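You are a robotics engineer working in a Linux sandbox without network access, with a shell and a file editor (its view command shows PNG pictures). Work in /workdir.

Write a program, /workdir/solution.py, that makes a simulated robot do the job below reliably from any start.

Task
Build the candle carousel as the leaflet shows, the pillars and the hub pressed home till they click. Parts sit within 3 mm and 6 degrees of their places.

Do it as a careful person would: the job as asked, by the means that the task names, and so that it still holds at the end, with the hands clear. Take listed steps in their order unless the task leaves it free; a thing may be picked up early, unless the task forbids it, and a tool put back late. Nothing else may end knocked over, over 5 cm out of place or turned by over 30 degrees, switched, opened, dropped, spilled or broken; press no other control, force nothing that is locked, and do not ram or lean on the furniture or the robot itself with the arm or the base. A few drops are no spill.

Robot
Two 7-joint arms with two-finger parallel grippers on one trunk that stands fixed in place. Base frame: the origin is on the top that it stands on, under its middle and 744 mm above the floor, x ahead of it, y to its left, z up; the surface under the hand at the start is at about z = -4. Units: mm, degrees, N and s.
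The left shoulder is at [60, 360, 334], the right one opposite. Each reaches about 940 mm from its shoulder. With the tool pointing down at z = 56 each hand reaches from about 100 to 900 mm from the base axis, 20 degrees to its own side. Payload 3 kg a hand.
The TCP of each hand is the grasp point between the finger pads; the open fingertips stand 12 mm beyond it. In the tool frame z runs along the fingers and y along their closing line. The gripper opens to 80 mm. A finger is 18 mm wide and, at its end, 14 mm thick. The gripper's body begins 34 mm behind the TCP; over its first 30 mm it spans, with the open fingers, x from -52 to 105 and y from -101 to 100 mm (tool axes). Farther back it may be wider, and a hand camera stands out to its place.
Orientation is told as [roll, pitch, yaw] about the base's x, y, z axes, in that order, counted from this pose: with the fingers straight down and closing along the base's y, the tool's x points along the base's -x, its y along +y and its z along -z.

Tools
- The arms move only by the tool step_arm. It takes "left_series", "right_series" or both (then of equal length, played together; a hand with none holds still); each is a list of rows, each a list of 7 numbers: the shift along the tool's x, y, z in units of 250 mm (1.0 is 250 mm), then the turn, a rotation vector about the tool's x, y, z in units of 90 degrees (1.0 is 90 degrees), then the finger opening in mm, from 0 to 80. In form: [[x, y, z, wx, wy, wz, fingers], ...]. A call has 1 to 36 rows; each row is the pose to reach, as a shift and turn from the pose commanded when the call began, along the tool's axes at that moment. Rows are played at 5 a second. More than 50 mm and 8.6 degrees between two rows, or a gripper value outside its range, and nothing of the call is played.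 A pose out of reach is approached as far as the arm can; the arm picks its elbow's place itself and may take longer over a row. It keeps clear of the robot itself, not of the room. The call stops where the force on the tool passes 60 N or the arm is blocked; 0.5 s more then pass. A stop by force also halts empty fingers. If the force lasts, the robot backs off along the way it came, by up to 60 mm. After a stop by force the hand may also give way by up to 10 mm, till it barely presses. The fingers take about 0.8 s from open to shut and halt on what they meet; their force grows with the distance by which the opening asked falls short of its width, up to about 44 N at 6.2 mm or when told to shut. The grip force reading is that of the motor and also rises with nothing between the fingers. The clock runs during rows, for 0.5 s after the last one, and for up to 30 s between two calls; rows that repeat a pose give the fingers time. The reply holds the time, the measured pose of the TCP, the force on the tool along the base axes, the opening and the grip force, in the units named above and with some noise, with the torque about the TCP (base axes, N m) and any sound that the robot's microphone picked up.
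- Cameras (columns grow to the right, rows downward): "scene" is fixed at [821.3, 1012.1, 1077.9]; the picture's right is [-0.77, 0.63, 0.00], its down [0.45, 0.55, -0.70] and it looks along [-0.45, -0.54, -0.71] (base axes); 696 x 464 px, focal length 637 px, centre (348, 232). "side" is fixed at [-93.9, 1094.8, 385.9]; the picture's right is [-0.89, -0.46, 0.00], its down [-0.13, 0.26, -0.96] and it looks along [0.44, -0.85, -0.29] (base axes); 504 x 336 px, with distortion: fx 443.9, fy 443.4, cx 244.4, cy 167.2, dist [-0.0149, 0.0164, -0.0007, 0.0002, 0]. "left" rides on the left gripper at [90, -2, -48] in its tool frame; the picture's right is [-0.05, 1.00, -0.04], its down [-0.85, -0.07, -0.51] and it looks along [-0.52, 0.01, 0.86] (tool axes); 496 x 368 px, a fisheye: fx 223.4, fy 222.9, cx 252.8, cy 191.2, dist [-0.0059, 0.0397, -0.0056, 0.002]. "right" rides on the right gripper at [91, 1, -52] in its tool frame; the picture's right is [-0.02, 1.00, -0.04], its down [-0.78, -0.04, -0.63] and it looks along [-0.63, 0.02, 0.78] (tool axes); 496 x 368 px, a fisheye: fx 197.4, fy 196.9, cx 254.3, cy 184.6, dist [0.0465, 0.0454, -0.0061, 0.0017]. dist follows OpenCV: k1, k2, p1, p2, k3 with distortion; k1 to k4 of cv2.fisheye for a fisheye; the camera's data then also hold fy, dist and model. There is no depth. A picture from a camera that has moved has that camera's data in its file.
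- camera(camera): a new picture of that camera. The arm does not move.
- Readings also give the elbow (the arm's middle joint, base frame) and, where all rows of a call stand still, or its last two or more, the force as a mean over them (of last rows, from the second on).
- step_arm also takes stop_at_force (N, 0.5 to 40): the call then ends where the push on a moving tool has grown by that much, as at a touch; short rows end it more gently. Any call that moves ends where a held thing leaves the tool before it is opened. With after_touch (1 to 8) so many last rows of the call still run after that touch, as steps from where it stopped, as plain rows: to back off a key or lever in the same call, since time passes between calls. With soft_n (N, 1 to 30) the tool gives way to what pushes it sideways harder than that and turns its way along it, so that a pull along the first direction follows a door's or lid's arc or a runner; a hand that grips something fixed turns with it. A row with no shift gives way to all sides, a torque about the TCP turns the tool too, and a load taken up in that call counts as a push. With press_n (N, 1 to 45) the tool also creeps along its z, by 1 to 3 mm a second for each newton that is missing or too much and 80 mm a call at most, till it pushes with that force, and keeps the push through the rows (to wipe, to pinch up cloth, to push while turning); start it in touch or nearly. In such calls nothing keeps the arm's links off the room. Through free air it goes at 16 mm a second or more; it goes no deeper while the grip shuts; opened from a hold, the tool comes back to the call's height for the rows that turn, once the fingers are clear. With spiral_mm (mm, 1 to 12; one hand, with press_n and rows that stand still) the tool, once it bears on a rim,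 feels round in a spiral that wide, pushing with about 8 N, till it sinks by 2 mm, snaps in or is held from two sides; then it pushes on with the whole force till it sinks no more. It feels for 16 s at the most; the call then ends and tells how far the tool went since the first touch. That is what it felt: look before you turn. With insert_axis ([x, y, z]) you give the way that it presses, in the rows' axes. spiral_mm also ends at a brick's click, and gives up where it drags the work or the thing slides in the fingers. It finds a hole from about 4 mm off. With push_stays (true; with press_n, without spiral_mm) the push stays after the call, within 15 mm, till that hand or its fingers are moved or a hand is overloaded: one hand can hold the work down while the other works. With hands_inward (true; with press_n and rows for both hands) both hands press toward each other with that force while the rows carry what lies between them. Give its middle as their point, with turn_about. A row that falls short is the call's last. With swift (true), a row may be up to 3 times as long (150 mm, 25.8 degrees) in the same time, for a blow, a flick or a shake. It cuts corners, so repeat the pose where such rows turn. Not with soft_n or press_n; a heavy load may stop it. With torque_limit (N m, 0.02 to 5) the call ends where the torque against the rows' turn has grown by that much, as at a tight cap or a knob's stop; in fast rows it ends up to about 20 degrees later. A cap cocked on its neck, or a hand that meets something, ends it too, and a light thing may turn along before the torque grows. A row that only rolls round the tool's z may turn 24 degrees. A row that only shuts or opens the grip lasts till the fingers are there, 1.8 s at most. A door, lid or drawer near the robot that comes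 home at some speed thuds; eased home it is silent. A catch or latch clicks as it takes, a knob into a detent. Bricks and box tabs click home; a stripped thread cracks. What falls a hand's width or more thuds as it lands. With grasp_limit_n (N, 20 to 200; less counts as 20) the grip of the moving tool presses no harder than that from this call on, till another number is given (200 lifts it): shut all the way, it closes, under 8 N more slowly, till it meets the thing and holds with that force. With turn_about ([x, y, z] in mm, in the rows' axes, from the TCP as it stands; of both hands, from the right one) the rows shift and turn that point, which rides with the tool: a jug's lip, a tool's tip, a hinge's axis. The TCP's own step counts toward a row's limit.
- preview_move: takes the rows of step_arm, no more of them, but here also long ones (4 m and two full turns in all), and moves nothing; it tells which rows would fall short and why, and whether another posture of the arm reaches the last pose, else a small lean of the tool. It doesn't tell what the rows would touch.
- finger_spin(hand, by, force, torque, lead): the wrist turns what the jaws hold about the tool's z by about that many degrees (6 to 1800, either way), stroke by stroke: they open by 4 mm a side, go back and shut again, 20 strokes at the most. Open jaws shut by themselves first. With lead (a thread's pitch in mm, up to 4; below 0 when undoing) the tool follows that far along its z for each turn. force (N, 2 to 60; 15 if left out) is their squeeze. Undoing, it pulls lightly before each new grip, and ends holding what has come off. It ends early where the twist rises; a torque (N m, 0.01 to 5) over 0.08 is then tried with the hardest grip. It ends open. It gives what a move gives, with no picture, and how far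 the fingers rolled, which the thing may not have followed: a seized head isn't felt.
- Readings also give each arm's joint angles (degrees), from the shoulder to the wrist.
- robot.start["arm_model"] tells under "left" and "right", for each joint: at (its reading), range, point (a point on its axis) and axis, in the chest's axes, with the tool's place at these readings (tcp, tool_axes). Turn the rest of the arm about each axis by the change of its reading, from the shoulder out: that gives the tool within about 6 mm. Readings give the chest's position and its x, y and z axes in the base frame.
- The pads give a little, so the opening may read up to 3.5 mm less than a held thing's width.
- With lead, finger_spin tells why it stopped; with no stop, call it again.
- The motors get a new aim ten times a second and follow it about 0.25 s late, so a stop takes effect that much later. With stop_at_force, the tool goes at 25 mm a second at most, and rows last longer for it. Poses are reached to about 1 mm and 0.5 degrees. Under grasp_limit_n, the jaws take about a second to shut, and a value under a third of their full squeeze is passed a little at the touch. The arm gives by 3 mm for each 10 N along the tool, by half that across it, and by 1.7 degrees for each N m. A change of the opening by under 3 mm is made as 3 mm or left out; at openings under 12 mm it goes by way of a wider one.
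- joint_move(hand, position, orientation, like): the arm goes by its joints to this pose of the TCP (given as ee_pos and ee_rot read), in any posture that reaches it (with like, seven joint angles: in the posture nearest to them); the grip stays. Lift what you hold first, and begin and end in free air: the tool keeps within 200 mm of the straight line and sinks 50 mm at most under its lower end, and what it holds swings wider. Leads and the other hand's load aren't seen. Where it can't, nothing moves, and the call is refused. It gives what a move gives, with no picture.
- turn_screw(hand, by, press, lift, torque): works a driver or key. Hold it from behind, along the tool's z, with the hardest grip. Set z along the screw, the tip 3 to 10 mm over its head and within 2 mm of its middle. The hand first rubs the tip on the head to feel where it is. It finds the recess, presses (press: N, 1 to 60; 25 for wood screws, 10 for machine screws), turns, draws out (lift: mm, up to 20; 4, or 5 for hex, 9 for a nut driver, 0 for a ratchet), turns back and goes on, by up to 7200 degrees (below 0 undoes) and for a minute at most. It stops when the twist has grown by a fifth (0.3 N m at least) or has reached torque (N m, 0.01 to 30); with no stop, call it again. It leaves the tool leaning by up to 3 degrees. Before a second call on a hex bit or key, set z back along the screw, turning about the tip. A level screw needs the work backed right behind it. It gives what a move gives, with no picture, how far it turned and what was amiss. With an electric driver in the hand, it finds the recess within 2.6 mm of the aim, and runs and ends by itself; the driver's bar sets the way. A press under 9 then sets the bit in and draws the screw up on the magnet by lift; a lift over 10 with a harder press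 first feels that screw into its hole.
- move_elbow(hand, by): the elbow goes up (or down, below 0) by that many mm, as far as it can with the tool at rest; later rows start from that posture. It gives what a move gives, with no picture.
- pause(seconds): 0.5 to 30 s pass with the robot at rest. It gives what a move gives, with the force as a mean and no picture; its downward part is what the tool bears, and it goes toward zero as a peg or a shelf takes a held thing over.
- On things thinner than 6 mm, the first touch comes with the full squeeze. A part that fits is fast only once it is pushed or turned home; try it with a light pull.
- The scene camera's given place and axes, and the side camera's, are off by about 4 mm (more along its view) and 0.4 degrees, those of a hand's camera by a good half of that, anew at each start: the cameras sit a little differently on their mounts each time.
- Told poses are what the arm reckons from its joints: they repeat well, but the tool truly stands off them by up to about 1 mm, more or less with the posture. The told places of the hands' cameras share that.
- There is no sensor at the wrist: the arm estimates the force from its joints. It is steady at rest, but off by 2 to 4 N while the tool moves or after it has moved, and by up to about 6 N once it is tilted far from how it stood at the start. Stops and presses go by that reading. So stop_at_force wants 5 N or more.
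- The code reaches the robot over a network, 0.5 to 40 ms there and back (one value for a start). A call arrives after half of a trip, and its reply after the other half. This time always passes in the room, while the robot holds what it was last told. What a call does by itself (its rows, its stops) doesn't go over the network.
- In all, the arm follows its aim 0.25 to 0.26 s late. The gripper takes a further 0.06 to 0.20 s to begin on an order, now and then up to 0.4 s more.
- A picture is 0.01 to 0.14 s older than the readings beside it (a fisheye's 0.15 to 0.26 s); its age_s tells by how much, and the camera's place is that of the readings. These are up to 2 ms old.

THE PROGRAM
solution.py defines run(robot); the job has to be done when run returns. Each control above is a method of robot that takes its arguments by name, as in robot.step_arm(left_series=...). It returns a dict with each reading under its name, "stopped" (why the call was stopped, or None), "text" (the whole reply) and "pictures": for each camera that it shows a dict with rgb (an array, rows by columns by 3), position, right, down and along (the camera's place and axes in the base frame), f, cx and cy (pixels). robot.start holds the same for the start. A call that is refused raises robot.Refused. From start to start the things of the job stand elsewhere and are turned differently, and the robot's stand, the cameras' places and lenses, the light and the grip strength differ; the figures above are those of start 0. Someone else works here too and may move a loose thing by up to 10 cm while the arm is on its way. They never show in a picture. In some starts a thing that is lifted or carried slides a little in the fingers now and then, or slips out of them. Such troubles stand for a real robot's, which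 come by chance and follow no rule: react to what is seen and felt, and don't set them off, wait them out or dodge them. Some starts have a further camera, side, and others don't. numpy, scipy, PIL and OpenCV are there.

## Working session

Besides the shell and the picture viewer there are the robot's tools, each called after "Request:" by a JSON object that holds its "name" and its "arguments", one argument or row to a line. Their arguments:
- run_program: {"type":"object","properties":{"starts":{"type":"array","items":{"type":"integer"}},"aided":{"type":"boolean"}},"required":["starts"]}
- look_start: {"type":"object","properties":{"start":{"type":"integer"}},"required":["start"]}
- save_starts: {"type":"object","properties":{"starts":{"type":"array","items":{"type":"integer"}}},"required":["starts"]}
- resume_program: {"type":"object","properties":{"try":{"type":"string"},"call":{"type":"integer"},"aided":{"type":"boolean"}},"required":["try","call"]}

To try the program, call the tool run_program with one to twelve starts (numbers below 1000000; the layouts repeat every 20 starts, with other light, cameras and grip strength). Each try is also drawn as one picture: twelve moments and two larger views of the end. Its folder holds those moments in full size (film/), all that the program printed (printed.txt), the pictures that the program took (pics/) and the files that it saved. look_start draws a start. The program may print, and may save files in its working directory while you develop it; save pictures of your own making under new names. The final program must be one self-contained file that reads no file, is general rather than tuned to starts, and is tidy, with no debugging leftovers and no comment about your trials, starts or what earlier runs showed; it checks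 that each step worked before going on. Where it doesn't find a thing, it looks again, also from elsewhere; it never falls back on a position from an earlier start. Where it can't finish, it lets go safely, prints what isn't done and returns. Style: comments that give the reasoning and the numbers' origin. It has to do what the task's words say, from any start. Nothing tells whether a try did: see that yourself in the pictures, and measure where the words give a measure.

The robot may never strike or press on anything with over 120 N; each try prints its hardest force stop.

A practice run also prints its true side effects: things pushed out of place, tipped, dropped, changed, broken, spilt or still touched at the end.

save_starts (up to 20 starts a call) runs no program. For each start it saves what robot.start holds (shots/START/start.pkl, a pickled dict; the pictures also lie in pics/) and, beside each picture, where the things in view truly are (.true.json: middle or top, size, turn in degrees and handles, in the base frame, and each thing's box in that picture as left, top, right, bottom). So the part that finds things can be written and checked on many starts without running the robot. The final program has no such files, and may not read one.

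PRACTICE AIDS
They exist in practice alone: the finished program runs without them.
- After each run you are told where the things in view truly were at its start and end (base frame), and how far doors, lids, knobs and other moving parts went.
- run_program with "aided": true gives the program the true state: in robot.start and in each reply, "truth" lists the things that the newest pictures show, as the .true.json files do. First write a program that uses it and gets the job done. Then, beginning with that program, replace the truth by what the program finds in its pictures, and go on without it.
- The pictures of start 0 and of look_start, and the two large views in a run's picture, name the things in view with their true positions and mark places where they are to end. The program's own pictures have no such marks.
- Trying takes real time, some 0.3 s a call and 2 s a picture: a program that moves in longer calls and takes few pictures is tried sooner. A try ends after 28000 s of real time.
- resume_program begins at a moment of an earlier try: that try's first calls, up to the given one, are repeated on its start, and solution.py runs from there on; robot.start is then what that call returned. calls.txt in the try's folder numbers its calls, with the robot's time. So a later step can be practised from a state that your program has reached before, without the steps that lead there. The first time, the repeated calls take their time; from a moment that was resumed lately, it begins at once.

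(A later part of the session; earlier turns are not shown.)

```bash
cd /workdir && bash dev/sum.sh 042 10 170; grep -h ' rack ' runs/042_*/printed.txt | awk '{k=$4; gsub(/[\[\]]/,""); print $4,$5,$6}' | sort -k1,1 -k2,2n | awk '{if($1!=k){printf "\n%s:",$1;k=$1;n=0} if(n++<14) printf " %s/%s",$2,$3}'
```

```text
== 042_start7
[212 295s] !! the pillar is not where it was
[219 304s] !! toadstool: something was moved
[233 324s] !! side bell agr 0.63 n 32 tcp [0.7 0.5 0.3] rot [-0.1 2.8 -0.1] foot [2.1 0.6 1.4] w 16.8 | true mid-mine [ 0.1 -1.7 -3.3] foot 70.0 tilt 0 yaw 174.0
[278 386s] !! check toadstool agr 0.61 n 57 in seat [-0.2 0.1 -0. ] lean 0.6 yaw -18.0 | true mid-mine [-0.3 -0. -0.3] foot 53.0 tilt 2 yaw -59.0
[287 398s] !! tree: joint_move was refused: it found no way there; nothing moved
[313 438s] !! tree: the tree slid in the fingers
[321 449s] !! side tree agr 0.79 n 149 tcp [-5. 0.5 9.7] rot [0.3 1.7 0.1] foot [-4.1 0.3 9.9] w 18.3 | true mid-mine [1.4 3.6 4.1] foot 203.0 tilt 3 yaw 39.0
[468 607s] !! pillar: the pillar does not show where it should be
[563 766s] !! pillar: the pillar was not found again
[565 792s] !! Not done: the pillar was not found again; not mounted: pillar, pillar, pillar, crown, hub, vane, vane, vane, vane, vane, vane
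== 042_start21
[83 127s] !! spindle: it jammed in its hole
[90 135s] !! spindle: no hand can take it
[100 155s] !! the candle is not where it was
[100 155s] !! the spindle is not where it was
[113 173s] !! spindle: something was moved
[113 173s] !! spindle: no hand can take it
[122 192s] !! the pillar is not where it was
[129 201s] !! spindle: something was moved
[137 211s] !! spindle: the fingers touched something on their way down
[155 244s] !! the disc is not where it was
== 042_start25
[39 72s] !! the base is not where it was
[237 329s] !! side bell agr 0.95 n 84 tcp [-3.7 -0.1 3.5] rot [0.1 0.5 0.1] foot [-3.4 -0.2 3.7] w 17.2 | true mid-mine [ 0.8 -1.1 1.4] foot 81.0 tilt 1 yaw 31.0
[279 392s] !! side toadstool agr 0.66 n 194 tcp [-0.1 0.2 -0.2] rot [-0. -0.1 -0. ] foot [-0.1 0.2 -0.2] w 25.0 | true mid-mine [ 0. -0.7 -0.2] foot 84.0 tilt 3 yaw -27.0
[288 407s] !! side toadstool agr 0.65 n 194 tcp [-0. 0. 0.] rot [ 0. -0.1 0. ] foot [-0.1 -0. -0. ] w 25.0 | true mid-mine [ 0.3 -1.3 0.2] foot 66.0 tilt 3 yaw -28.0
[656 789s] !! crown: it found no way in
[1031 1232s] !! The carousel is built.
[1031 1232s] RETURNED
== 042_start30
[202 272s] !! toadstool: the tree slid in the fingers
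[210 283s] !! side tree agr 0.86 n 109 tcp [-1.4 0.1 4.7] rot [0.7 1.4 0.4] foot [-0.7 -0.4 5.1] w 19.5 | true mid-mine [-0.5 1.5 0.2] foot 157.0 tilt 26 yaw 159.0
[804 912s] !! side vane agr 0.86 n 146 tcp [-2.2 0.1 5.5] rot [0. 3.9 0.6] foot [-0. 0.3 4.1] w 9.8 | true mid-mine [-0.2 -0.2 0. ] foot 230.0 tilt 4 yaw 138.0
[805 914s] !! vane: it stopped 6.5 mm above its place
[985 1127s] !! The carousel is built.
[985 1127s] RETURNED
== 042_start31
[210 292s] !! side bell agr 0.91 n 82 tcp [-1.4 0.3 1.6] rot [-0. -3.1 -0. ] foot [-2.9 0.3 0.2] w 16.6 | true mid-mine [ 1.2 0.5 -0.2] foot 84.0 tilt 3 yaw -59.0
[533 651s] !! side pillar agr 0.88 n 224 tcp [-1.6 -0.3 8.8] rot [0.3 0.4 0. ] foot [-0.5 -1. 8.8] w 15.7 
[577 704s] !! side crown agr 0.94 n 350 tcp [-7.8 0.3 0.2] rot [ 3.2 1.2 -6.6] foot [-7.5 0.2 0.3] w 23.4 | true mid-mine [ 0.8 -0.7 -0.8] foot 238.0 tilt 1 yaw 160.0
[719 865s] !! side vane agr 0.92 n 196 tcp [-0.9 0.2 2.9] rot [0. 2.8 0.3] foot [0.7 0.3 2. ] w 9.9 | true mid-mine [-0.4 -0.8 -0.8] foot 262.0 tilt 2 yaw 62.0
[784 939s] !! side vane agr 0.90 n 193 tcp [ 0.7 -0.1 2.3] rot [0.4 3.3 0.2] foot [ 2.6 -0.3 1.3] w 9.9 | true mid-mine [ 0.8 0.2 -0.2] foot 242.0 tilt 4 yaw 122.0
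[925 1109s] !! side vane agr 0.87 n 223 tcp [ 0.4 -0.8 0.2] rot [-0.2 1.9 0.9] foot [ 1.6 -0.5 -0.2] w 10.2 | true mid-mine [-0.5 -0.4 -1.3] foot 267.0 tilt 1 yaw -178.0
[969 1167s] !! The carousel is built.
[969 1167s] RETURNED
== 042_start32
[303 409s] !! tree: the fingers shut to 0.0 mm
[761 898s] !! side vane agr 0.63 n 230 tcp [ 0.4 -0.3 0.1] rot [-0.2 0.2 -0.3] foot [ 0.6 -0.2 0. ] w 10.0 | true mid-mine [ 0.5 -0.1 -1.3] foot 260.0 tilt 1 yaw 15.0
[779 920s] !! side vane agr 0.63 n 216 tcp [-0.3 -0.1 -0.1] rot [0.2 0.2 0.2] foot [-0.2 -0.1 -0.2] w 10.0 | true mid-mine [-0. 0.5 -1.2] foot 243.0 tilt 2 yaw 15.0
[1009 1192s] !! The carousel is built.
[1009 1192s] RETURNED
== 042_start33
[148 201s] !! disc: the right arm stopped: out of reach
[281 354s] !! bell: the bell does not show where it should be
[323 404s] !! the pillar is not where it was
[330 413s] !! candle: something was moved
[544 634s] !! pillar: the fingers touched something on their way down
[1160 1365s] !! The carousel is built.
[1160 1365s] RETURNED
== 042_start34
[173 226s] !! side disc agr 0.76 n 546 tcp [-5.9 0. 1.9] rot [-0.8 0.4 0.3] foot [-5.8 -0. 2. ] w 14.9 | true mid-mine [-0.8 0.9 0.5] foot 217.0 tilt 1 yaw 148.0
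[946 1085s] !! The carousel is built.
[946 1085s] RETURNED
== 042_start35
[282 389s] !! side bell agr 0.84 n 41 tcp [0.3 0. 0.4] rot [ 0. -0.8 0. ] foot [-0.1 -0. -0. ] w 18.0 | true mid-mine [-0.6 0.3 -1.9] foot 85.0 tilt 2 yaw -166.0
[291 401s] !! side bell agr 0.75 n 62 tcp [0.4 0. 0.5] rot [-0. 1.1 -0. ] foot [1. 0. 1.] w 18.0 | true mid-mine [ 0.3 -0.2 -1.7] foot 68.0 tilt 1 yaw -166.0
[958 1130s] !! The carousel is built.
[958 1130s] RETURNED
== 042_start36
[84 124s] !! Not done: only 3 of 6 were found: vane; not mounted: spindle, disc, toadstool, bell, tree, candle, candle, candle, pillar, pillar, pillar, crown, hub, vane, 
[84 124s] RETURNED
== 042_start37
[219 312s] !! side bell agr 0.86 n 70 tcp [-1.3 -0.2 1.4] rot [ 0.1 -1.8 0.1] foot [-2.1 -0.2 0.6] w 17.1 | true mid-mine [-1.2 -0.1 0.3] foot 83.0 tilt 0 yaw 7.0
[573 702s] !! side crown agr 0.88 n 450 tcp [-0.7 0.9 1.9] rot [ 0.1 -3.4 1.5] foot [-1.9 0.8 1.9] w 25.1 | true mid-mine [27.4 12.1 1.1] foot 239.0 tilt 1 yaw -2.0
[949 1109s] !! The carousel is built.
[949 1109s] RETURNED
== 042_start38
[230 312s] !! toadstool: the fingers touched something on their way down
[284 395s] !! bell: the fingers touched something on their way down
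[977 1154s] !! The carousel is built.
[977 1154s] RETURNED

candle: 1.49/950. 1.51/934. 1.61/893. 1.63/922. 1.64/916. 1.65/913. 1.66/883. 1.82/879. 2.05/920. 2.08/953. 2.15/950. 2.16/871. 2.2/890. 2.37/867.
pillar: 1.41/1401. 2.15/1355. 2.25/1368. 2.4/1371. 2.69/1427. 3.06/1375. 3.14/1375. 3.19/1421. 3.23/1403. 3.37/1428. 3.39/1357. 3.46/1404. 3.62/1406. 3.71/1368.
spindle: 0.94/1546. 2.09/1547. 2.76/1534. 3.01/1550. 3.22/1541. 3.37/1545. 3.58/1548. 3.77/1533. 4.12/1528. 4.15/1543. 4.59/1516.
vane: 1.94/1193. 2.01/349. 2.02/1208. 2.08/337. 2.14/1200. 2.24/287. 2.25/1238. 2.29/335. 2.35/1179. 2.45/304. 2.48/270. 2.52/1223. 2.54/1160. 2.57/1162.
```

```bash
cd /workdir && cat dev/pp.sh dev/pics.py dev/calls.py dev/show.py; bash dev/pp.sh 042_start21 40 160 200
```

```text
#!/bin/bash
# pp.sh RUN from to [width] : the main lines
grep -v "sight base\|>> step_arm stopped in row.*force" /workdir/runs/$1/printed.txt | awk -F'[][ ]' -v a=${2:-0} -v b=${3:-9999} '!/^\[/ || ($2>=a && $2<=b)' | sed 's/  */ /g; s/true mid-mine//' | cut -c1-${4:-170} | head -50
"pics.py run:n,n,.. ... -> v/a.png (rotated by 180)"
import sys,pickle,cv2,numpy as np
ims=[]
for a in sys.argv[1:]:
    r,ns=a.split(':'); log=pickle.load(open(f'/workdir/runs/{r}/log.pkl','rb'))
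    P={p['n']:p for n,k,o in log if n=='camera' for p in o['pictures'].values()}
    for n in ns.split(','):
        im=P[int(n)]['rgb'][::-1,::-1,::-1].copy(); cv2.putText(im,f'{r} {n}',(3,14),0,.5,(0,255,255)); ims.append(im)
c=min(3,len(ims)); ims+=[0*ims[0]]*(-len(ims)%c)
cv2.imwrite('/workdir/v/a.png',np.vstack([np.hstack(ims[i:i+c]) for i in range(0,len(ims),c)]))
"calls.py run hand from to : readings by call number"
import pickle,sys,re
r,h,a,b=sys.argv[1:5]
L=pickle.load(open(f'/workdir/runs/{r}/log.pkl','rb'))
m=re.search(r'^RESUME=\((\d+)',open(f'/workdir/runs/{r}/solution.py').read(),re.M); n0=int(m[1]) if m else 0
for i,(n,k,o) in enumerate(L):
    if int(a)<=i+n0<=int(b):
        if isinstance(o,str): print(i+n0,n,o[:200]); continue
        if h+'_ee_pos' not in o: continue
        ex=[l[:160] for l in o['text'].split('\n') if not l.startswith(('clock','left_','right_','chest','left joints','right joints'))]
        row=(k or {}).get(h+'_series')
        print(i+n0,n[:5],*o[h+'_ee_pos'],'F',*o[h+'_wrist_force'],'w',o[h+'_gripper_width'],'q',*[round(x) for x in o[h+'_joint angles']],[round(x*250,1) for x in row[-1][:3]] if row else '',*ex)
"show.py run n1 n2 ... : overlays of the sightings made at these call numbers"
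from lab import *
from replay import replay
ns=list(map(int,sys.argv[2:])); G=replay(sys.argv[1],max(ns)); ims=[]
for n,tag,S in G['SIGHTS']:
    if n in ns:
        for v in S.views:
            im=overlay(v,[(l,S.pose) for l in S.lines if l.view is v],400)
            cv2.putText(im,f'{n} {tag} pic{v.n}',(3,14),0,.5,(0,255,255)); ims.append(im)
save(ims,'/workdir/v/a.png')
[43 69s] adopt [349.2 31.8 -1.9] lean 0.0 yaw 53.5 scale 0.9522 [array([0.3, 1.4, 2. ]), array([-0.1, -1.3, 2.7])] |  [-0.2 -0.8 -8.1] foot -3.0 tilt 0 yaw -66.0
[43 69s] adopt [349.2 31.8 -1.9] lean 0.0 yaw 53.5 scale 0.9522 [array([0.3, 1.4, 2. ]), array([-0.1, -1.3, 2.7])] |  [-0.2 -0.8 -8.1] foot -3.0 tilt 0 yaw -66.0
[62 99s] adopt [349.3 31.6 -2. ] lean 0.0 yaw 53.5 scale 0.9524 [array([0.4, 1.7, 1.9]), array([-0.1, -1.3, 2.7])] |  [-0.3 -0.6 -8. ] foot -3.0 tilt 0 yaw -66.0
[62 99s] adopt [349.3 31.6 -2. ] lean 0.0 yaw 53.5 scale 0.9525 [array([0.4, 1.7, 1.9]), array([-0.1, -1.3, 2.7])] |  [-0.3 -0.6 -8. ] foot -3.0 tilt 0 yaw -66.0
[62 99s] PICK spindle left [458. 290. 186.] yaw -12 tilt 1 cost 0.0 q [ 10. -17. -0. 151. -2. 47. -1.] cpu 23
[67 109s] sight spindle agr 0.80 n 65 d [-0.3 0.4 0.1] rot [0.5 0.5 0. ] |  [-0.5 -0.2 -1.6] foot 1.0 tilt 3 yaw -97.0
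[69 112s] feel miss [-0.2 0. 0.5] dF [ 0.6 -1. -0.1]
[71 113s] sight spindle agr 0.86 n 169 d [ 0.4 -0.1 -0.9] rot [0. 0.1 0. ] |  [-1.1 -0.1 -0.7] foot 1.0 tilt 3 yaw -97.0
[79 121s] rack spindle [ 0.94 1546. ]
[81 125s] feel miss [-0.1 0.1 0.9] dF [ 0.4 -0.4 -0.5]
[83 127s] !! spindle: it jammed in its hole
[90 135s] search block {} [('[454.3 294. 2.6] lean 0.0 yaw -4.0', 0.81)] 0.4s
[90 135s] search spindle {} [('[453.9 293.8 4.3] lean 3.0 yaw 0.0', 0.72)] 0.5s
[90 135s] search spindle {'fallen': True} [('[527.6 48.9 18.8] lean 92.2 yaw 173.1', 0.8)] 0.5s
[90 135s] !! spindle: no hand can take it
[96 146s] search block {} [('[454.6 294.2 3.7] lean 0.1 yaw 82.1', 0.74)] 0.4s
[96 146s] search spindle {} [('[455.9 293.6 4.4] lean 1.8 yaw 82.1', 0.68)] 0.5s
[96 146s] search spindle {'fallen': True} [('[490.5 244.6 1. ] lean 89.9 yaw -96.5', 0.83)] 3.8s
[96 146s] PICK spindle left [434. 251. 10.] yaw -7 tilt 10 cost 1.3 q [ 16. 13. -0. 151. 9. 26. 0.] cpu 31
[100 155s] !! the candle is not where it was
[100 155s] !! the spindle is not where it was
[107 164s] search candle {} [('[333. 420.4 2.3] lean 0.0 yaw 0.0', 0.89)] 0.1s
[113 173s] search block {} [('[432.2 304.3 3.3] lean 0.1 yaw -1.4', 0.81), ('[446. 398.9 2.6] lean 0.0 yaw 82.9', 0.58)] 0.4s
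[113 173s] search spindle {} [('[432.7 303.9 4.1] lean 4.1 yaw 0.0', 0.68)] 0.6s
[113 173s] search spindle {'fallen': True} [('[537.7 48.6 3.6] lean 88.7 yaw -176.2', 0.81)] 0.5s
[113 173s] !! spindle: something was moved
[113 173s] !! spindle: no hand can take it
[119 184s] search block {} [] 0.2s
[119 184s] search spindle {} [] 0.2s
[119 184s] search spindle {'fallen': True} [('[472.9 251.5 2.7] lean 90.7 yaw -100.9', 0.8)] 3.6s
[119 184s] PICK spindle left [417. 261. 11.] yaw -10 tilt 9 cost 0.0 q [ 15. 11. 0. 155. -1. 24. 6.] cpu 38
[122 192s] !! the pillar is not where it was
[129 201s] search pillar {} [('[435.2 402.3 3. ] lean 0.2 yaw -0.0', 0.85)] 0.1s
[129 201s] !! spindle: something was moved
[129 201s] PICK spindle left [417. 261. 11.] yaw -10 tilt 9 cost 0.0 q [ 15. 11. 0. 155. -1. 24. 6.] cpu 40
[133 206s] sight spindle agr 0.71 n 183 d [-1.8 -2.1 -1.3] rot [-0.9 -5.5 -2.1] |  [ 38.5 43.8 112.8] foot 1.0 tilt 6 yaw -116.0
[136 210s] feel miss [-0.5 0.2 13.9] dF [-0.1 -1.6 -1.5]
[137 211s] !! spindle: the fingers touched something on their way down
[144 220s] search block {} [('[404.1 310.8 2.5] lean 0.0 yaw -3.8', 0.81), ('[422. 404.9 3. ] lean 0.1 yaw 74.7', 0.59)] 0.4s
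[144 220s] search spindle {} [('[403.2 311.3 4.8] lean 3.4 yaw 0.0', 0.68)] 0.6s
[144 220s] search spindle {'fallen': True} [('[406.1 262. 5. ] lean 90.4 yaw -103.0', 0.71)] 6.0s
[150 234s] search block {} [('[404.7 311. 2.9] lean 0.1 yaw -12.2', 0.76), ('[422.4 404.9 2.7] lean 0.1 yaw 77.2', 0.62)] 1.6s
[150 234s] search spindle {} [('[403.5 311.4 4.2] lean 3.1 yaw 0.0', 0.57)] 2.0s
[150 234s] search spindle {'fallen': True} [('[140.3 364.4 10.6] lean 90.4 yaw 167.1', 0.75)] 1.1s
[150 234s] PICK spindle left [180. 543. 21.] yaw 77 tilt 30 cost 8.5 q [-58. -0. -1. 167. 7. 43. 13.] cpu 51
[155 244s] !! the disc is not where it was
[155 244s] !! the tree is not where it was
[155 244s] !! the toadstool is not where it was
[155 244s] !! the bell is not where it was
 
```

```bash
cd /workdir && cat src/j_survey.py && bash dev/pp.sh 042_start7 205 222 220; bash dev/pp.sh 042_start7 455 570 220
```

```text
# ---------------------------------------------------------------------------
# Keeping the picture of the table true: the first survey, and the search for what has moved
# ---------------------------------------------------------------------------
class Lookout:
    def __init__(self, world, arms):
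        self.world, self.arms = world, arms

    def sweep(self, arm, x=350, height=365):
        """Views of this arm's half of the table; tilted by 30 degrees, its camera looks straight down."""
        arm.other.park()
        views = [arm.look_from(arm.viewpoint(vec(x + ahead, y * arm.side, height + up), 0, tilt)
                               for up in (0, 60, 160) for ahead, tilt in ((0, 30), (50, 30), (0, 15)))
                 for y in (540, 370, 200, 30)]
        return [view for view in views if view]

    def survey(self):
        """Finds every thing, the table's height, the parts' scale and the cameras' true places."""
        world, views = self.world, []
        # The arm that stands farther out has the freer way.
        for arm in sorted(self.arms, key=lambda arm: -arm.side * arm.pose[1, 3]):
            arm.park()
        for arm in self.arms:
            own = self.sweep(arm)
            arm.camera.gains = np.median([white_balance(view.rgb) for view in own], axis=0)
            for view in own:
                view.balance()
            find_pads(arm.camera, own)
            views += own
        for x, least in ((250, 0.68), (480, 0.62), (None, SEEN)):  # doubtful finds wait for more views
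            if (world.all("base") or self.find_base(views)) and world.add_missing(views, least=least):
                break
            if x:
                views += [view for arm in self.arms[::-1] for view in self.sweep(arm, x)]
        for kind, count in COUNTS.items():
            if len(world.all(kind)) < count:
                raise Missing(f"only {len(world.all(kind))} of {count} were found: {kind}")
        world.surveyed = True
        for arm, size_doubt in zip(self.arms[::-1], (0.02, 0.001)):
            self.calibrate_camera(arm, size_doubt)
        for thing in world.things:
            seen = world.sight_loose(thing.kind, views, thing.pose, [thing])
            if thing.kind != "base" and seen.agreement > SEEN:
                thing.pose = seen.pose

    def find_base(self, views):
        """The sizes vary by some percent, so several are tried."""
        world = self.world
        for scale in (0.96, 0.93, 0.99, 0.90, 1.02):
            world.resize(scale)
            if world.add_missing(views, ["base"]):
                base = world.the("base")
                for arm in self.arms:
                    own = nearest([view for view in views if view.camera is arm.camera], base.middle)
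                    self.adopt(*calibrate(arm.camera, own, base.shape, base.pose, 0.03))
                return True
        return False

    def adopt(self, base_pose, size):
        self.world.the("base").pose = base_pose
        self.world.table = base_pose[2, 3]
        self.world.resize(self.world.scale * size)

    def calibrate_camera(self, arm, size_doubt):
        """Close views of the bare base, from both sides and with the fingers at several openings."""
        world, base = self.world, self.world.the("base")
        arm.other.park()
        for _ in range(3):
            heading, views = bearing(base.middle - arm.chain.shoulder), []
            for yaw, tilt, height, opening in ((-90, 0, 104, 80), (0, 40, 134, 50), (0, 0, 84, 20), (90, 0, 104, 80)):
                arm.grip(opening)
                view = arm.look_from(pose(base.pose[:3, 3] + polar(15, heading + yaw + swing, height + up),
                                          tool_axes(heading + yaw + swing, tilt + more))
                                     for up in (0, 40, 90, 160) for more in (0, 20, -20) for swing in (0, 25, -25))
                if view and self.follow_moves(arm, view):
                    break
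                views += [view] if view else []
            else:
                for _ in range(2):
                    self.adopt(*calibrate(arm.camera, views, base.shape, base.pose, size_doubt, world.solids([base])))
                return
        raise Failed("the base does not stay in its place")

    def follow_moves(self, arm, view):
        """Finds again whatever the view shows to have left its place; tells whether the arm went to look."""
        gone = [thing for thing in self.world.things if self.world.is_gone(thing, view)]
        for thing in gone:
            print(f"the {thing.kind} is not where it was")
            thing.lost = True
        self.find_lost(arm)
        return bool(gone)

    def watch(self, arm):
        """A view in which all things are where they were."""
        view = arm.look()
        if self.follow_moves(arm, view):
            raise Changed("something was moved")
        return view

    def find_lost(self, arm):
        """Seeks each lost thing under its last place, from more and more sides, and then all over the table."""
        for thing in [thing for thing in self.world.things if thing.lost]:
            views, last = [], vec(*thing.middle[:2], self.world.table + 20)
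            arm.other.park()
            for sides, span, least in (((-50, 50), 150, 0.72), ((0, 100), 250, 0.68)):
                views += arm.look_around(last, sides=sides)
                if views and self.locate(thing, views, last, span, least):
                    break
            else:
                for x, least in ((350, 0.65), (230, 0.6), (480, SEEN)):
                    views += self.sweep(arm.other, x) + self.sweep(arm, x)
                    if self.locate(thing, views, *TABLE, least):
                        break
                else:
                    raise Missing(f"the {thing.kind} was not found again")

    def locate(self, thing, views, centre, span, least):
        """Tells whether the views show the lost thing, standing or fallen, with at least this agreement."""
        world = self.world
        seen = likeliest([world.sight_loose(thing.kind, views, thing.pose), *world.search(thing.kind, views, centre, span)])
        if thing.kind not in FLAT and seen.agreement < 0.8:
            seen = likeliest([seen, *world.search(thing.kind, views, centre, span, fallen=True)])
        if seen.agreement > least:
            T = seen.pose
            if thing.kind == "base":  # of the turns that look alike, the nearest keeps the mounted parts right
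                T = T @ upright((0, 0, 0), -120 * round((bearing(T[:3, 0]) - bearing(thing.pose[:3, 0])) / 120))
                T[2, 3] = world.table
            thing.doubts += norm(T[:3, 3] - thing.pose[:3, 3]) < 5
            thing.pose, thing.lost = T, False
        return not thing.lost
[207 285s] width 17.2 exp 18.9
[207 285s] PLACE bell left [364. -66. 91.] yaw -143 tilt 42 cost 12.1 q [ 65. 22. -0. 124. -51. 58. -40.] cpu 43
[212 295s] !! the pillar is not where it was
[219 304s] search pillar {} [] 1.1s
[219 304s] search pillar {'fallen': True} [('[371.2 210.3 10.9] lean 87.6 yaw 170.2', 0.98)] 0.5s
[219 304s] !! toadstool: something was moved
[219 304s] PLACE bell left [364. -66. 91.] yaw -143 tilt 42 cost 12.1 q [ 65. 22. -0. 124. -51. 58. -40.] cpu 45
 
[459 597s] press [(0.0, 5), (-2.5, 6), (-3.6, 12), (-3.6, 18), (-3.6, 26), (-3.6, 5)] [-0.1 -0.4 -3.6] [1.9 0.9 5.1]
[463 600s] check candle agr 0.89 n 24 in seat [-0.3 -0.2 -0.2] lean 0.5 yaw 132.0 |  [ 1.1 -0.2 -2. ] foot 20.0 tilt 0 yaw 65.0
[463 600s] PICK pillar left [452. 318. 145.] yaw 36 tilt 0 cost 0.4 q [ 6. -15. -0. 155. 0. 39. 42.] cpu 79
[468 607s] sight pillar agr 0.41 n 77 d [1.4 0.1 0.3] rot [ 0.2 0.1 -0. ] 
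[468 607s] !! pillar: the pillar does not show where it should be
[474 616s] search pillar {} [] 0.9s
[474 616s] search pillar {'fallen': True} [] 2.1s
[480 626s] search pillar {} [] 1.9s
[480 626s] search pillar {'fallen': True} [] 7.3s
[507 667s] search pillar {} [] 4.0s
[507 667s] search pillar {'fallen': True} [] 9.7s
[535 714s] search pillar {} [] 5.5s
[535 714s] search pillar {'fallen': True} [] 11.1s
[563 766s] search pillar {} [] 7.2s
[563 766s] search pillar {'fallen': True} [] 12.8s
[563 766s] !! pillar: the pillar was not found again
[565 792s] !! Not done: the pillar was not found again; not mounted: pillar, pillar, pillar, crown, hub, vane, vane, vane, vane, vane, vane
[565 792s] RETURNED
 
```

```bash
cd /workdir && cat src/f_vision.py
```

```text
# ---------------------------------------------------------------------------
# Seeing: a shape's outline is laid over the pictures and moved onto the edges there
# ---------------------------------------------------------------------------
def tints(rgb):
    """ln(red / green), ln(blue / green) and ln(brightness); the 8 counts calm the grain in the dark."""
    logs = np.log(np.maximum(rgb, 0) + 8)
    return np.stack([logs[..., 0] - logs[..., 1], logs[..., 2] - logs[..., 1],
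                     (logs[..., 0] + logs[..., 1]) / 2], -1)


def likeness(tint, paint):
    """From 0 to 1: how well a tint agrees with a paint."""
    hue, half_angle, least, greatest = np.moveaxis(PAINT_TABLE[paint], -1, 0)
    strength = np.hypot(tint[..., 0], tint[..., 1]) + 1e-3
    off_hue = np.abs(wrap(np.degrees(np.arctan2(tint[..., 1], tint[..., 0])) - hue)) - half_angle
    misfit = ((np.maximum(off_hue, 0) / 10) ** 2 + (np.maximum(1 - strength / least, 0) / 0.35) ** 2
              + (np.maximum(strength - greatest, 0) / 0.12) ** 2)
    return 1 / (1 + misfit ** 2)


def edge_likeness(inner, outer, paint):
    """From 0 to 1: how much it looks as if this paint ended between two tints."""
    step = inner - outer
    contrast = np.sqrt(step[..., 0] ** 2 + step[..., 1] ** 2 + 0.3 * step[..., 2] ** 2)
    contrast = np.where(paint == PAINT["dark"], -0.5 * step[..., 2], contrast)
    contrast = np.where(paint == PAINT["steel"], 2 * contrast, contrast)
    contrast = np.where((paint == PAINT["white"]) & (step[..., 2] < -0.2), 0, contrast)
    return likeness(inner, paint) * np.clip((contrast - 0.04) / 0.25, 0, 1)


def white_balance(rgb):
    """Gains that turn the commonest near-grey, which is the table's, into grey."""
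    tint = tints(rgb[::3, ::3].reshape(-1, 3).astype(float))
    tint = tint[(tint[:, 2] > np.log(50)) & (tint[:, 2] < np.log(240)), :2]
    grey = np.zeros(2)
    for window in (0.3, 0.2, 0.15, 0.1, 0.07, 0.07):
        grey = np.median(tint[norm(tint - grey) < window], axis=0)
    return np.exp(-vec(grey[0], 0, grey[1]))


def camera_pose(picture):
    axes = np.array([picture["right"], picture["down"], picture["along"]], float).T
    return pose(picture["position"], Rotation.from_matrix(axes).as_matrix())


class Camera:
    """A hand's camera: where it is told to sit on the tool, and where it is found to sit."""

    def __init__(self, picture, tool):
        self.told = inverse(tool) @ camera_pose(picture)
        self.mount = self.told.copy()
        self.gains = np.ones(3)
        self.focal = vec(picture["f"], picture["fy"])
        self.centre = vec(picture["cx"], picture["cy"]) - 0.5  # told from the corner of the first pixel
        self.dist = np.array(picture["dist"], float)

    def pixels(self, points):
        """OpenCV's fisheye model, for points in the camera's frame."""
        off_axis = np.hypot(points[..., 0], points[..., 1]) + 1e-9
        angle = np.arctan2(off_axis, points[..., 2])
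        bent = angle * np.polyval([*self.dist[::-1], 1], angle * angle)
        return self.centre + self.focal * points[..., :2] * (bent / off_axis)[..., None]


class View:
    """One picture of a hand's camera, with the hand as it stood."""

    def __init__(self, camera, picture, opening):
        self.camera = camera
        self.tool = camera_pose(picture) @ inverse(camera.told)
        self.raw = picture["rgb"]
        self.hand = finger_shape(opening)
        self.load = []  # (shape, pose) of the other hand and of what was held
        self.balance()

    def balance(self):
        self.rgb = (self.raw * self.camera.gains).astype(np.float32)
        self.tint = tints(cv2.GaussianBlur(self.rgb, (0, 0), 0.6)).astype(np.float32)
        self._patches = {}

    @property
    def frame(self):
        return self.tool @ self.camera.mount

    @property
    def eye(self):
        return self.frame[:3, 3]

    def pixels(self, points):
        return self.camera.pixels(apply(inverse(self.frame), points))

    def shows(self, pixels):
        """Whether pixels lie in the picture and in the lens's circle, which is about as wide."""
        height, width = self.rgb.shape[:2]
        return ((pixels > 4).all(-1) & (pixels < (width - 5, height - 5)).all(-1)
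                & (norm(pixels - self.camera.centre) < 0.475 * width))

    @staticmethod
    def sample(image, pixels):
        grid = pixels.reshape(len(pixels), -1, 2).astype(np.float32)
        values = cv2.remap(image, grid, None, cv2.INTER_LINEAR, borderMode=cv2.BORDER_REPLICATE)
        return values.reshape(*pixels.shape[:-1], *image.shape[2:])

    def patches(self, paint):
        """A picture that is high where this paint stands out from what is around it."""
        if paint not in self._patches:
            like = likeness(self.tint, paint).astype(np.float32)
            if paint in (PAINT["steel"], PAINT["dark"]):
                # Neither has a colour of its own: they are thin things darker than their ground.
                ground = cv2.morphologyEx(self.tint[..., 2], cv2.MORPH_CLOSE, np.ones((11, 11)))
                like *= np.clip((ground - self.tint[..., 2]) / 0.25, 0, 1)
            self._patches[paint] = cv2.GaussianBlur(like, (0, 0), 1.2) - 0.6 * cv2.blur(like, (41, 41))
        return self._patches[paint]

    def cast(self, shape, T, points):
        """Depth and paint at which the rays toward these points meet a shape."""
        eye = apply(inverse(T), self.eye)
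        rays = unit(points.reshape(-1, 3) - self.eye) @ T[:3, :3]
        depth, paint = np.full(len(rays), np.inf), np.full(len(rays), -1)
        near = norm(np.cross(rays, shape.middle - eye)) < shape.radius
        if near.any():
            depth[near], paint[near] = shape.cast(eye, rays[near])
        paint[np.isinf(depth)] = -1
        return depth.reshape(points.shape[:-1]), paint.reshape(points.shape[:-1])


class Outline:
    """The points of a shape at which a view should show one of its paints ending."""

    def __init__(self, view, shape, T, others=(), spacing=2.5, offset=np.eye(4)):
        """The shape stands at T @ offset, the points are kept in T's frame; others may hide some."""
        self.view = view
        T = T @ offset
        eye = apply(inverse(T), view.eye)
        focal = view.camera.focal[0]
        local, tangent = shape.creases(eye, spacing * max(norm(eye - shape.middle), 60) / focal)
        points, tangent = apply(T, local), tangent @ T[:3, :3].T
        distance = norm(points - view.eye)
        # One pixel across the line; rays at these many pixels tell the paints on its two sides.
        across = unit(np.cross(tangent, points - view.eye)) * (distance / focal)[:, None]
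        probes = points + vec(-1.5, -0.1, 0.1, 1.5)[:, None, None] * across
        depth, paint = view.cast(shape, T, probes)
        on_line = np.abs(depth[1:3] - distance) < 4
        # Of two paints, the nearer or the more telling one counts as the inside.
        flip = on_line[1] & (~on_line[0] | np.isin(paint[1], (PAINT["wood"], PAINT["white"])))
        keep = on_line.any(0) & (depth[1:3].min(0) > distance - 4) & (paint[1] != paint[2])
        keep &= (paint[0] == paint[1]) & (paint[2] == paint[3])
        self.whole = max(keep.sum(), 1)
        keep &= view.shows(view.pixels(points))
        probes = points[keep] + vec(-3, 3)[:, None, None] * across[keep]
        free = np.ones(keep.sum(), bool)
        for other, place in [(view.hand, view.tool), *others]:
            free &= view.cast(other, place, probes)[0].min(0, initial=np.inf) > distance[keep] - 3
        keep[keep] = free
        self.points = apply(offset, local[keep])
        self.outward = (np.where(flip[:, None], -across, across) @ T[:3, :3] @ offset[:3, :3].T)[keep]
        self.paint = np.where(flip, paint[2], paint[1])[keep]

    def scores(self, poses, reach=1.5, count=90):
        """For each pose, the summed likeness of the outline's points, and how many were used."""
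        chosen = np.unique(np.linspace(0, len(self.points) - 1, min(count, len(self.points))).astype(int))
        if not len(chosen):
            return np.zeros(len(poses)), 0
        sides = self.points[chosen] + vec(-reach, reach)[:, None, None] * self.outward[chosen]
        seen = inverse(self.view.frame) @ poses
        points = np.einsum("pij,snj->psni", seen[:, :3, :3], sides) + seen[:, None, None, :3, 3]
        tint = View.sample(self.view.tint, self.view.camera.pixels(points))
        return edge_likeness(tint[:, 0], tint[:, 1], self.paint[chosen]).sum(1), len(chosen)

    def find_edges(self, T, reach):
        """Looks up to reach pixels across the outline at pose T for the edge that belongs to it."""
        pixels = self.view.pixels(apply(T, self.points))
        self.normal = unit(self.view.pixels(apply(T, self.points + self.outward)) - pixels)
        along = self.normal[:, ::-1] * (1, -1)
        steps = np.arange(-reach - 2, reach + 2.1, 0.5)
        grid = pixels[:, None] + steps[:, None] * self.normal[:, None]
        rgb = sum(View.sample(self.view.rgb, grid + k * along[:, None]) for k in (-1, 0, 1)) / 3
        tint = tints(rgb)
        change = ndimage.gaussian_filter1d(rgb, 1.3, axis=1, order=1)
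        # Shadows and shading change all channels alike, so a change of hue counts more.
        slope = norm(change - 0.5 * change.mean(-1, keepdims=True))
        before, here, after = slope[:, 3:-5], slope[:, 4:-4], slope[:, 5:-3]
        like = edge_likeness(tint[:, 1:-7], tint[:, 8:], self.paint[:, None])
        merit = like * np.sqrt(here) * (here >= before) * (here > after)
        merit *= 1 - 0.4 * (steps[4:-4] / reach) ** 2
        best = np.arange(len(merit)), merit.argmax(1)
        bend = np.minimum(before[best] - 2 * here[best] + after[best], -1e-6)
        offset = steps[4:-4][best[1]] + 0.25 * np.clip((before[best] - after[best]) / bend, -1, 1)
        self.edges = pixels + offset[:, None] * self.normal
        self.trust = like[best] * (merit[best] > 0)

    def misses(self, T):
        return ((self.view.pixels(apply(T, self.points)) - self.edges) * self.normal).sum(1)


def least_misses(misses, trust, start, reach):
    """Robust Gauss-Newton. The unknowns are scaled so that 1 is what each is expected to be off by."""
    x = np.array(start, float)
    for width in (reach, reach / 2, reach / 3, reach / 4):
        now = misses(x)
        J = np.array([(misses(x + 0.01 * step) - now) / 0.01 for step in np.eye(len(x))]).T
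        weight = trust / (1 + (now / max(width, 0.6)) ** 2) ** 2
        x -= np.linalg.solve(J.T @ (weight[:, None] * J) + np.eye(len(x)), J.T @ (weight * now) + x)
    return x


def nudged(T, change, about):
    """T shifted by change[:3] and turned by change[3:], both in the frame about."""
    return about @ pose(change[:3], turn(change[3:])) @ inverse(about) @ T


def hunt(shape, views, guess, doubt, about, others=()):
    """A random search for the pose whose outline lies best on edges; it brings a Sighting within reach."""
    draws = np.random.default_rng(0).normal(size=(5, 400, 6)) * doubt
    for share, changes in zip((1, 0.8, 0.6, 0.4, 0.2), draws):
        poses = np.array([guess, *(nudged(guess, share * change, about) for change in changes)])
        score = sum(Outline(view, shape, guess, others).scores(poses, 1 + 2 * share, 60)[0] for view in views)
        guess = poses[np.argmax(score)]
    return guess


def best_lean(shape, views, pivot, height, others=()):
    """The pose, leaning by up to 3 degrees with its axis at this height on pivot, that lies best on edges."""
    leans = [lean for lean in grid(range(-9, 10), range(-9, 10), [0]) / 3 if norm(lean) <= 3]
    poses = np.array([pose(pivot, turn(lean)) @ pose(-UP * height) for lean in leans])
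    score = sum(Outline(view, shape, pose(pivot - UP * height), [*others, *view.load]).scores(poses, 2)[0] for view in views)
    return poses[np.argmax(score)]


class Sighting:
    """A pose fitted to some views. agreement: the share of the visible outline that lies on edges."""

    def __init__(self, members, views, guess, doubt, others=(), about=None, reach=4.0):
        """members: (shape, offset) pairs that move as one.

        doubt: by how many mm and degrees guess may be off, along the axes of the frame about.
        reach: how many mm from the first outline its edges are sought.
        """
        about = pose(guess[:3, 3]) if about is None else about
        # The seventh unknown: blur makes all of an outline seem up to a third of a pixel wider or thinner.
        doubt = np.maximum(vec(*doubt, 0.3), 1e-4)
        x = np.zeros(7)

        def place(x):
            return nudged(guess, (x * doubt)[:6], about)

        def misses(x):
            T = place(x)
            return np.concatenate([line.misses(T) for line in lines]) + x[6] * doubt[6]

        hiding = {view: [*others, *(pair for pair in view.load if pair[0] is not members[0][0])] for view in views}
        self.pose, self.agreement, self.count, self.lines = guess, 0.0, 0, []
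        for share in (1, 0.6, 0.3) if reach < 5 else (1, 0.7, 0.4, 0.15):
            T = place(x)
            lines = [Outline(view, shape, T, hiding[view], offset=offset) for view in views for shape, offset in members]
            lines = [line for line in lines if len(line.points)]
            if not lines:
                return
            for line in lines:
                distance = norm(apply(T, line.points.mean(0)) - line.view.eye)
                pixels = np.clip(round(share * reach * line.view.camera.focal[0] / distance), 2, 14)
                line.find_edges(T, pixels)
            trust = np.concatenate([line.trust for line in lines])
            x = least_misses(misses, trust, x, pixels)
        self.pose, self.lines, self.count = place(x), lines, len(trust)
        self.agreement = (np.minimum(trust / 0.3, 1) * (np.abs(misses(x)) < 1.3)).sum() / (len(trust) + 3)


def calibrate(camera, views, shape, guess, size_doubt, others=()):
    """Corrects the camera's mount from views of the base, which stands level, and of the fingers.

    The fingers fix the camera's place on the tool, the base its axes; the views' distances
    from each other give the base's size. Returns the base's pose and that size factor.
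    """
    # The mount is said to be off by a good 2 mm, more along the view, and by 0.2 degrees.
    doubt = vec(3, 3, 5, 0.3, 0.3, 0.3, 20, 20, 20, 10, size_doubt)

    def settle(x):
        change = x * doubt
        camera.mount = camera.told @ pose(change[:3], turn(change[3:6]))
        T = pose(guess[:3, 3] + change[6:9], turn(UP * change[9]) @ guess[:3, :3])
        return T, 1 + change[10]

    def misses(x):
        T, size = settle(x)
        grown = T @ np.diag([size, size, size, 1])
        return np.concatenate([line.misses(grown) for line in lines]
                              + [line.misses(line.view.tool) for line in pads])

    lead = inverse(camera.told) @ camera.mount
    x = np.r_[lead[:3, 3], turn_of(lead[:3, :3]), np.zeros(5)] / doubt
    for reach in (6, 4, 2.5, 2):
        T, size = settle(x)
        lines = [line for line in (Outline(view, shape, T, others) for view in views) if len(line.points)]
        pads = [pad_outline(view) for view in views]
        for line in lines:
            line.find_edges(T @ np.diag([size, size, size, 1]), reach)
        for line in pads:
            line.find_edges(line.view.tool, min(reach, 3))
        x = least_misses(misses, np.concatenate([line.trust for line in lines + pads]), x, reach)
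    return settle(x)


def pad_outline(view):
    """The outline of the black pads, without their grooved inner faces."""
    line = Outline(view, view.hand, view.tool, spacing=1.5)
    dark = line.paint == PAINT["dark"]
    keep = dark & (np.abs(line.points[:, 1]) > np.abs(line.points[dark, 1]).min() + 1.5)
    line.points, line.outward, line.paint = line.points[keep], line.outward[keep], line.paint[keep]
    return line


def grid(*ranges):
    return np.stack(np.meshgrid(*ranges, indexing="ij"), -1).reshape(-1, len(ranges)).astype(float)


def moved_copies(T, shifts):
    poses = np.tile(T, (len(shifts), 1, 1))
    poses[:, :3, 3] += shifts
    return poses


def find_pads(camera, views):
    """A first correction of the camera's place on the tool: the shift that puts the pads right."""
    for span, reach in ((9.0, 3.0), (1.8, 1.5)):
        shifts = grid(*[np.linspace(-span, span, 13)] * 3)
        score = sum(pad_outline(view).scores(view.tool @ moved_copies(np.eye(4), shifts), reach)[0]
                    for view in views)
        camera.mount = shifted(camera.mount, -shifts[score > 0.98 * score.max()].mean(0))


def likely_places(shape, views, stances, centre, span):
    """Poses within span (x, y) of centre at which the views show the shape's paints, the likeliest first.

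    Each of the stances, poses over the origin, is tried at every point of a 3 mm grid.
    """
    step = 3.0 if shape.radius < 200 else 9.0
    cores = np.array([apply(stance, [point for point, _ in shape.core]) for stance in stances])
    xs, ys = (np.arange(-half, half, step) for half in span + np.abs(cores[..., :2]).max((0, 1)))
    cells = (grid(xs, ys, [0]) + vec(*centre[:2], 0)).reshape(len(xs), -1, 3)
    levels, paints = 5 * np.round(cores[..., 2] / 5), np.array([paint for _, paint in shape.core])
    layers = {}  # how much of a paint the views show over each cell, at one level
    for level in np.unique(levels):
        wanted = np.unique(paints[(levels == level).any(0)])
        amounts, weights = 0, 0.05
        for view in views:
            pixels = view.pixels(cells + level * UP)
            weight = view.shows(pixels) * (300 / norm(cells - view.eye)) ** 4  # near views count most
            amounts += weight * np.array([View.sample(view.patches(paint), pixels) for paint in wanted])
            weights += weight
        layers.update({(level, paint): np.float32(amount / weights) for paint, amount in zip(wanted, amounts)})
    best, which = np.zeros(cells.shape[:2]), np.zeros(cells.shape[:2], int)
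    for index, core in enumerate(cores):
        score = sum(np.roll(layers[level, paint], (round(-x / step), round(-y / step)), (0, 1))
                    for (x, y, _), level, paint in zip(core, levels[index], paints))
        which[score > best] = index
        best = np.maximum(best, score)
    peaks = (best == ndimage.maximum_filter(best, 7)) & (best > 0.1 * len(shape.core))
    peaks &= (np.abs(cells[..., :2] - centre[:2]) < span).all(-1)
    return [shifted(stances[which[peaks][k]], cells[peaks][k]) for k in np.argsort(-best[peaks])[:200]]
```

```bash
cd /workdir && grep 'search' runs/042_start7/printed.txt | head -24 | cut -c1-200; grep 'search' runs/042_start36/printed.txt | cut -c1-250; rm -f v/a.png; python3 dev/pics.py 042_start7:212,219,468,474 042_start36:$(python3 - <<E
import pickle
L=pickle.load(open('/workdir/runs/042_start36/log.pkl','rb'))
print(','.join(str(i) for i,(n,k,o) in enumerate(L) if n=='camera' and k['camera']=='right')[:5])
E
)
```

```text
[30 36s]   search base {} [[397.0, -71.0, -2.0]] 0.9s
[30 36s]   search leaflet {} [[555.0, -130.0, 1.0]] 0.7s
[30 36s]   search leaflet {} [[554.0, -125.0, 1.0]] 0.6s
[30 36s]   search leaflet {} [[553.0, -119.0, 1.0]] 0.8s
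[30 36s]   search leaflet {} [[553.0, -114.0, 1.0]] 0.7s
[30 36s]   search leaflet {} [[552.0, -114.0, 1.0]] 0.2s
[30 36s]   search disc {} [[226.0, 179.0, 4.0]] 0.8s
[30 36s]   search crown {} [[407.0, -380.0, 17.0]] 0.4s
[30 36s]   search hub {} [[291.0, -398.0, 4.0]] 0.5s
[30 36s]   search vane {} [[418.0, -506.0, 13.0], [370.0, -500.0, 14.0], [276.0, -489.0, 14.0], [464.0, -512.0, 13.0], [323.0, -495.0, 13.0], [229.0, -483.0, 13.0]] 1.1s
[30 36s]   search pillar {} [[453.0, 316.0, 6.0], [444.0, 268.0, 6.0], [412.0, 211.0, 4.0]] 1.7s
[30 36s]   search tree {} [[289.0, 282.0, 5.0]] 0.6s
[30 36s]   search candle {} [[337.0, 185.0, 5.0], [345.0, 229.0, 6.0], [354.0, 273.0, 5.0]] 0.7s
[30 36s]   search toadstool {} [[204.0, 250.0, 4.0]] 0.9s
[30 36s]   search bell {} [[237.0, 331.0, 5.0]] 0.8s
[30 36s]   search block {} [[417.0, 124.0, 7.0]] 2.3s
[30 36s]   search spindle {} [[417.0, 125.0, 7.0]] 2.5s
[30 36s]   search tray {} [[347.0, -497.0, 1.0]] 0.5s
[219 304s]   search pillar {} [] 1.1s
[219 304s]   search pillar {'fallen': True} [('[371.2 210.3  10.9] lean 87.6 yaw 170.2', 0.98)] 0.5s
[296 411s]   search tree {} [('[287.2 283.9   3.5] lean 0.1 yaw -0.0', 0.95)] 0.2s
[474 616s]   search pillar {} [] 0.9s
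[474 616s]   search pillar {'fallen': True} [] 2.1s
[480 626s]   search pillar {} [] 1.9s
[28 33s]   search base {} [[335.0, 9.0, -15.0]] 0.9s
[28 33s]   search leaflet {} [[567.0, -27.0, -5.0]] 0.4s
[28 33s]   search disc {} [[283.0, 207.0, -1.0]] 0.9s
[28 33s]   search crown {} [[404.0, -275.0, 12.0]] 0.4s
[28 33s]   search hub {} [[286.0, -316.0, -1.0]] 0.5s
[28 33s]   search vane {} [[406.0, -384.0, 8.0], [313.0, -392.0, 9.0]] 2.3s
[28 33s]   search pillar {} [[460.0, 340.0, 1.0], [480.0, 369.0, -1.0], [441.0, 274.0, -0.0]] 1.7s
[28 33s]   search tree {} [[234.0, 291.0, -2.0]] 0.6s
[28 33s]   search candle {} [[348.0, 230.0, -1.0], [371.0, 330.0, -1.0], [349.0, 290.0, -1.0]] 0.8s
[28 33s]   search toadstool {} [[249.0, 387.0, -2.0]] 0.7s
[28 33s]   search bell {} [[273.0, 322.0, -1.0]] 0.8s
[28 33s]   search block {} [[459.0, 196.0, -0.0]] 2.0s
[28 33s]   search spindle {} [[459.0, 196.0, 0.0]] 2.1s
[28 33s]   search tray {} [[383.0, -386.0, -5.0]] 2.3s
[54 76s]   search vane {} [[499.0, -376.0, 8.0]] 3.5s
[82 114s]   search vane {} [] 4.4s
```

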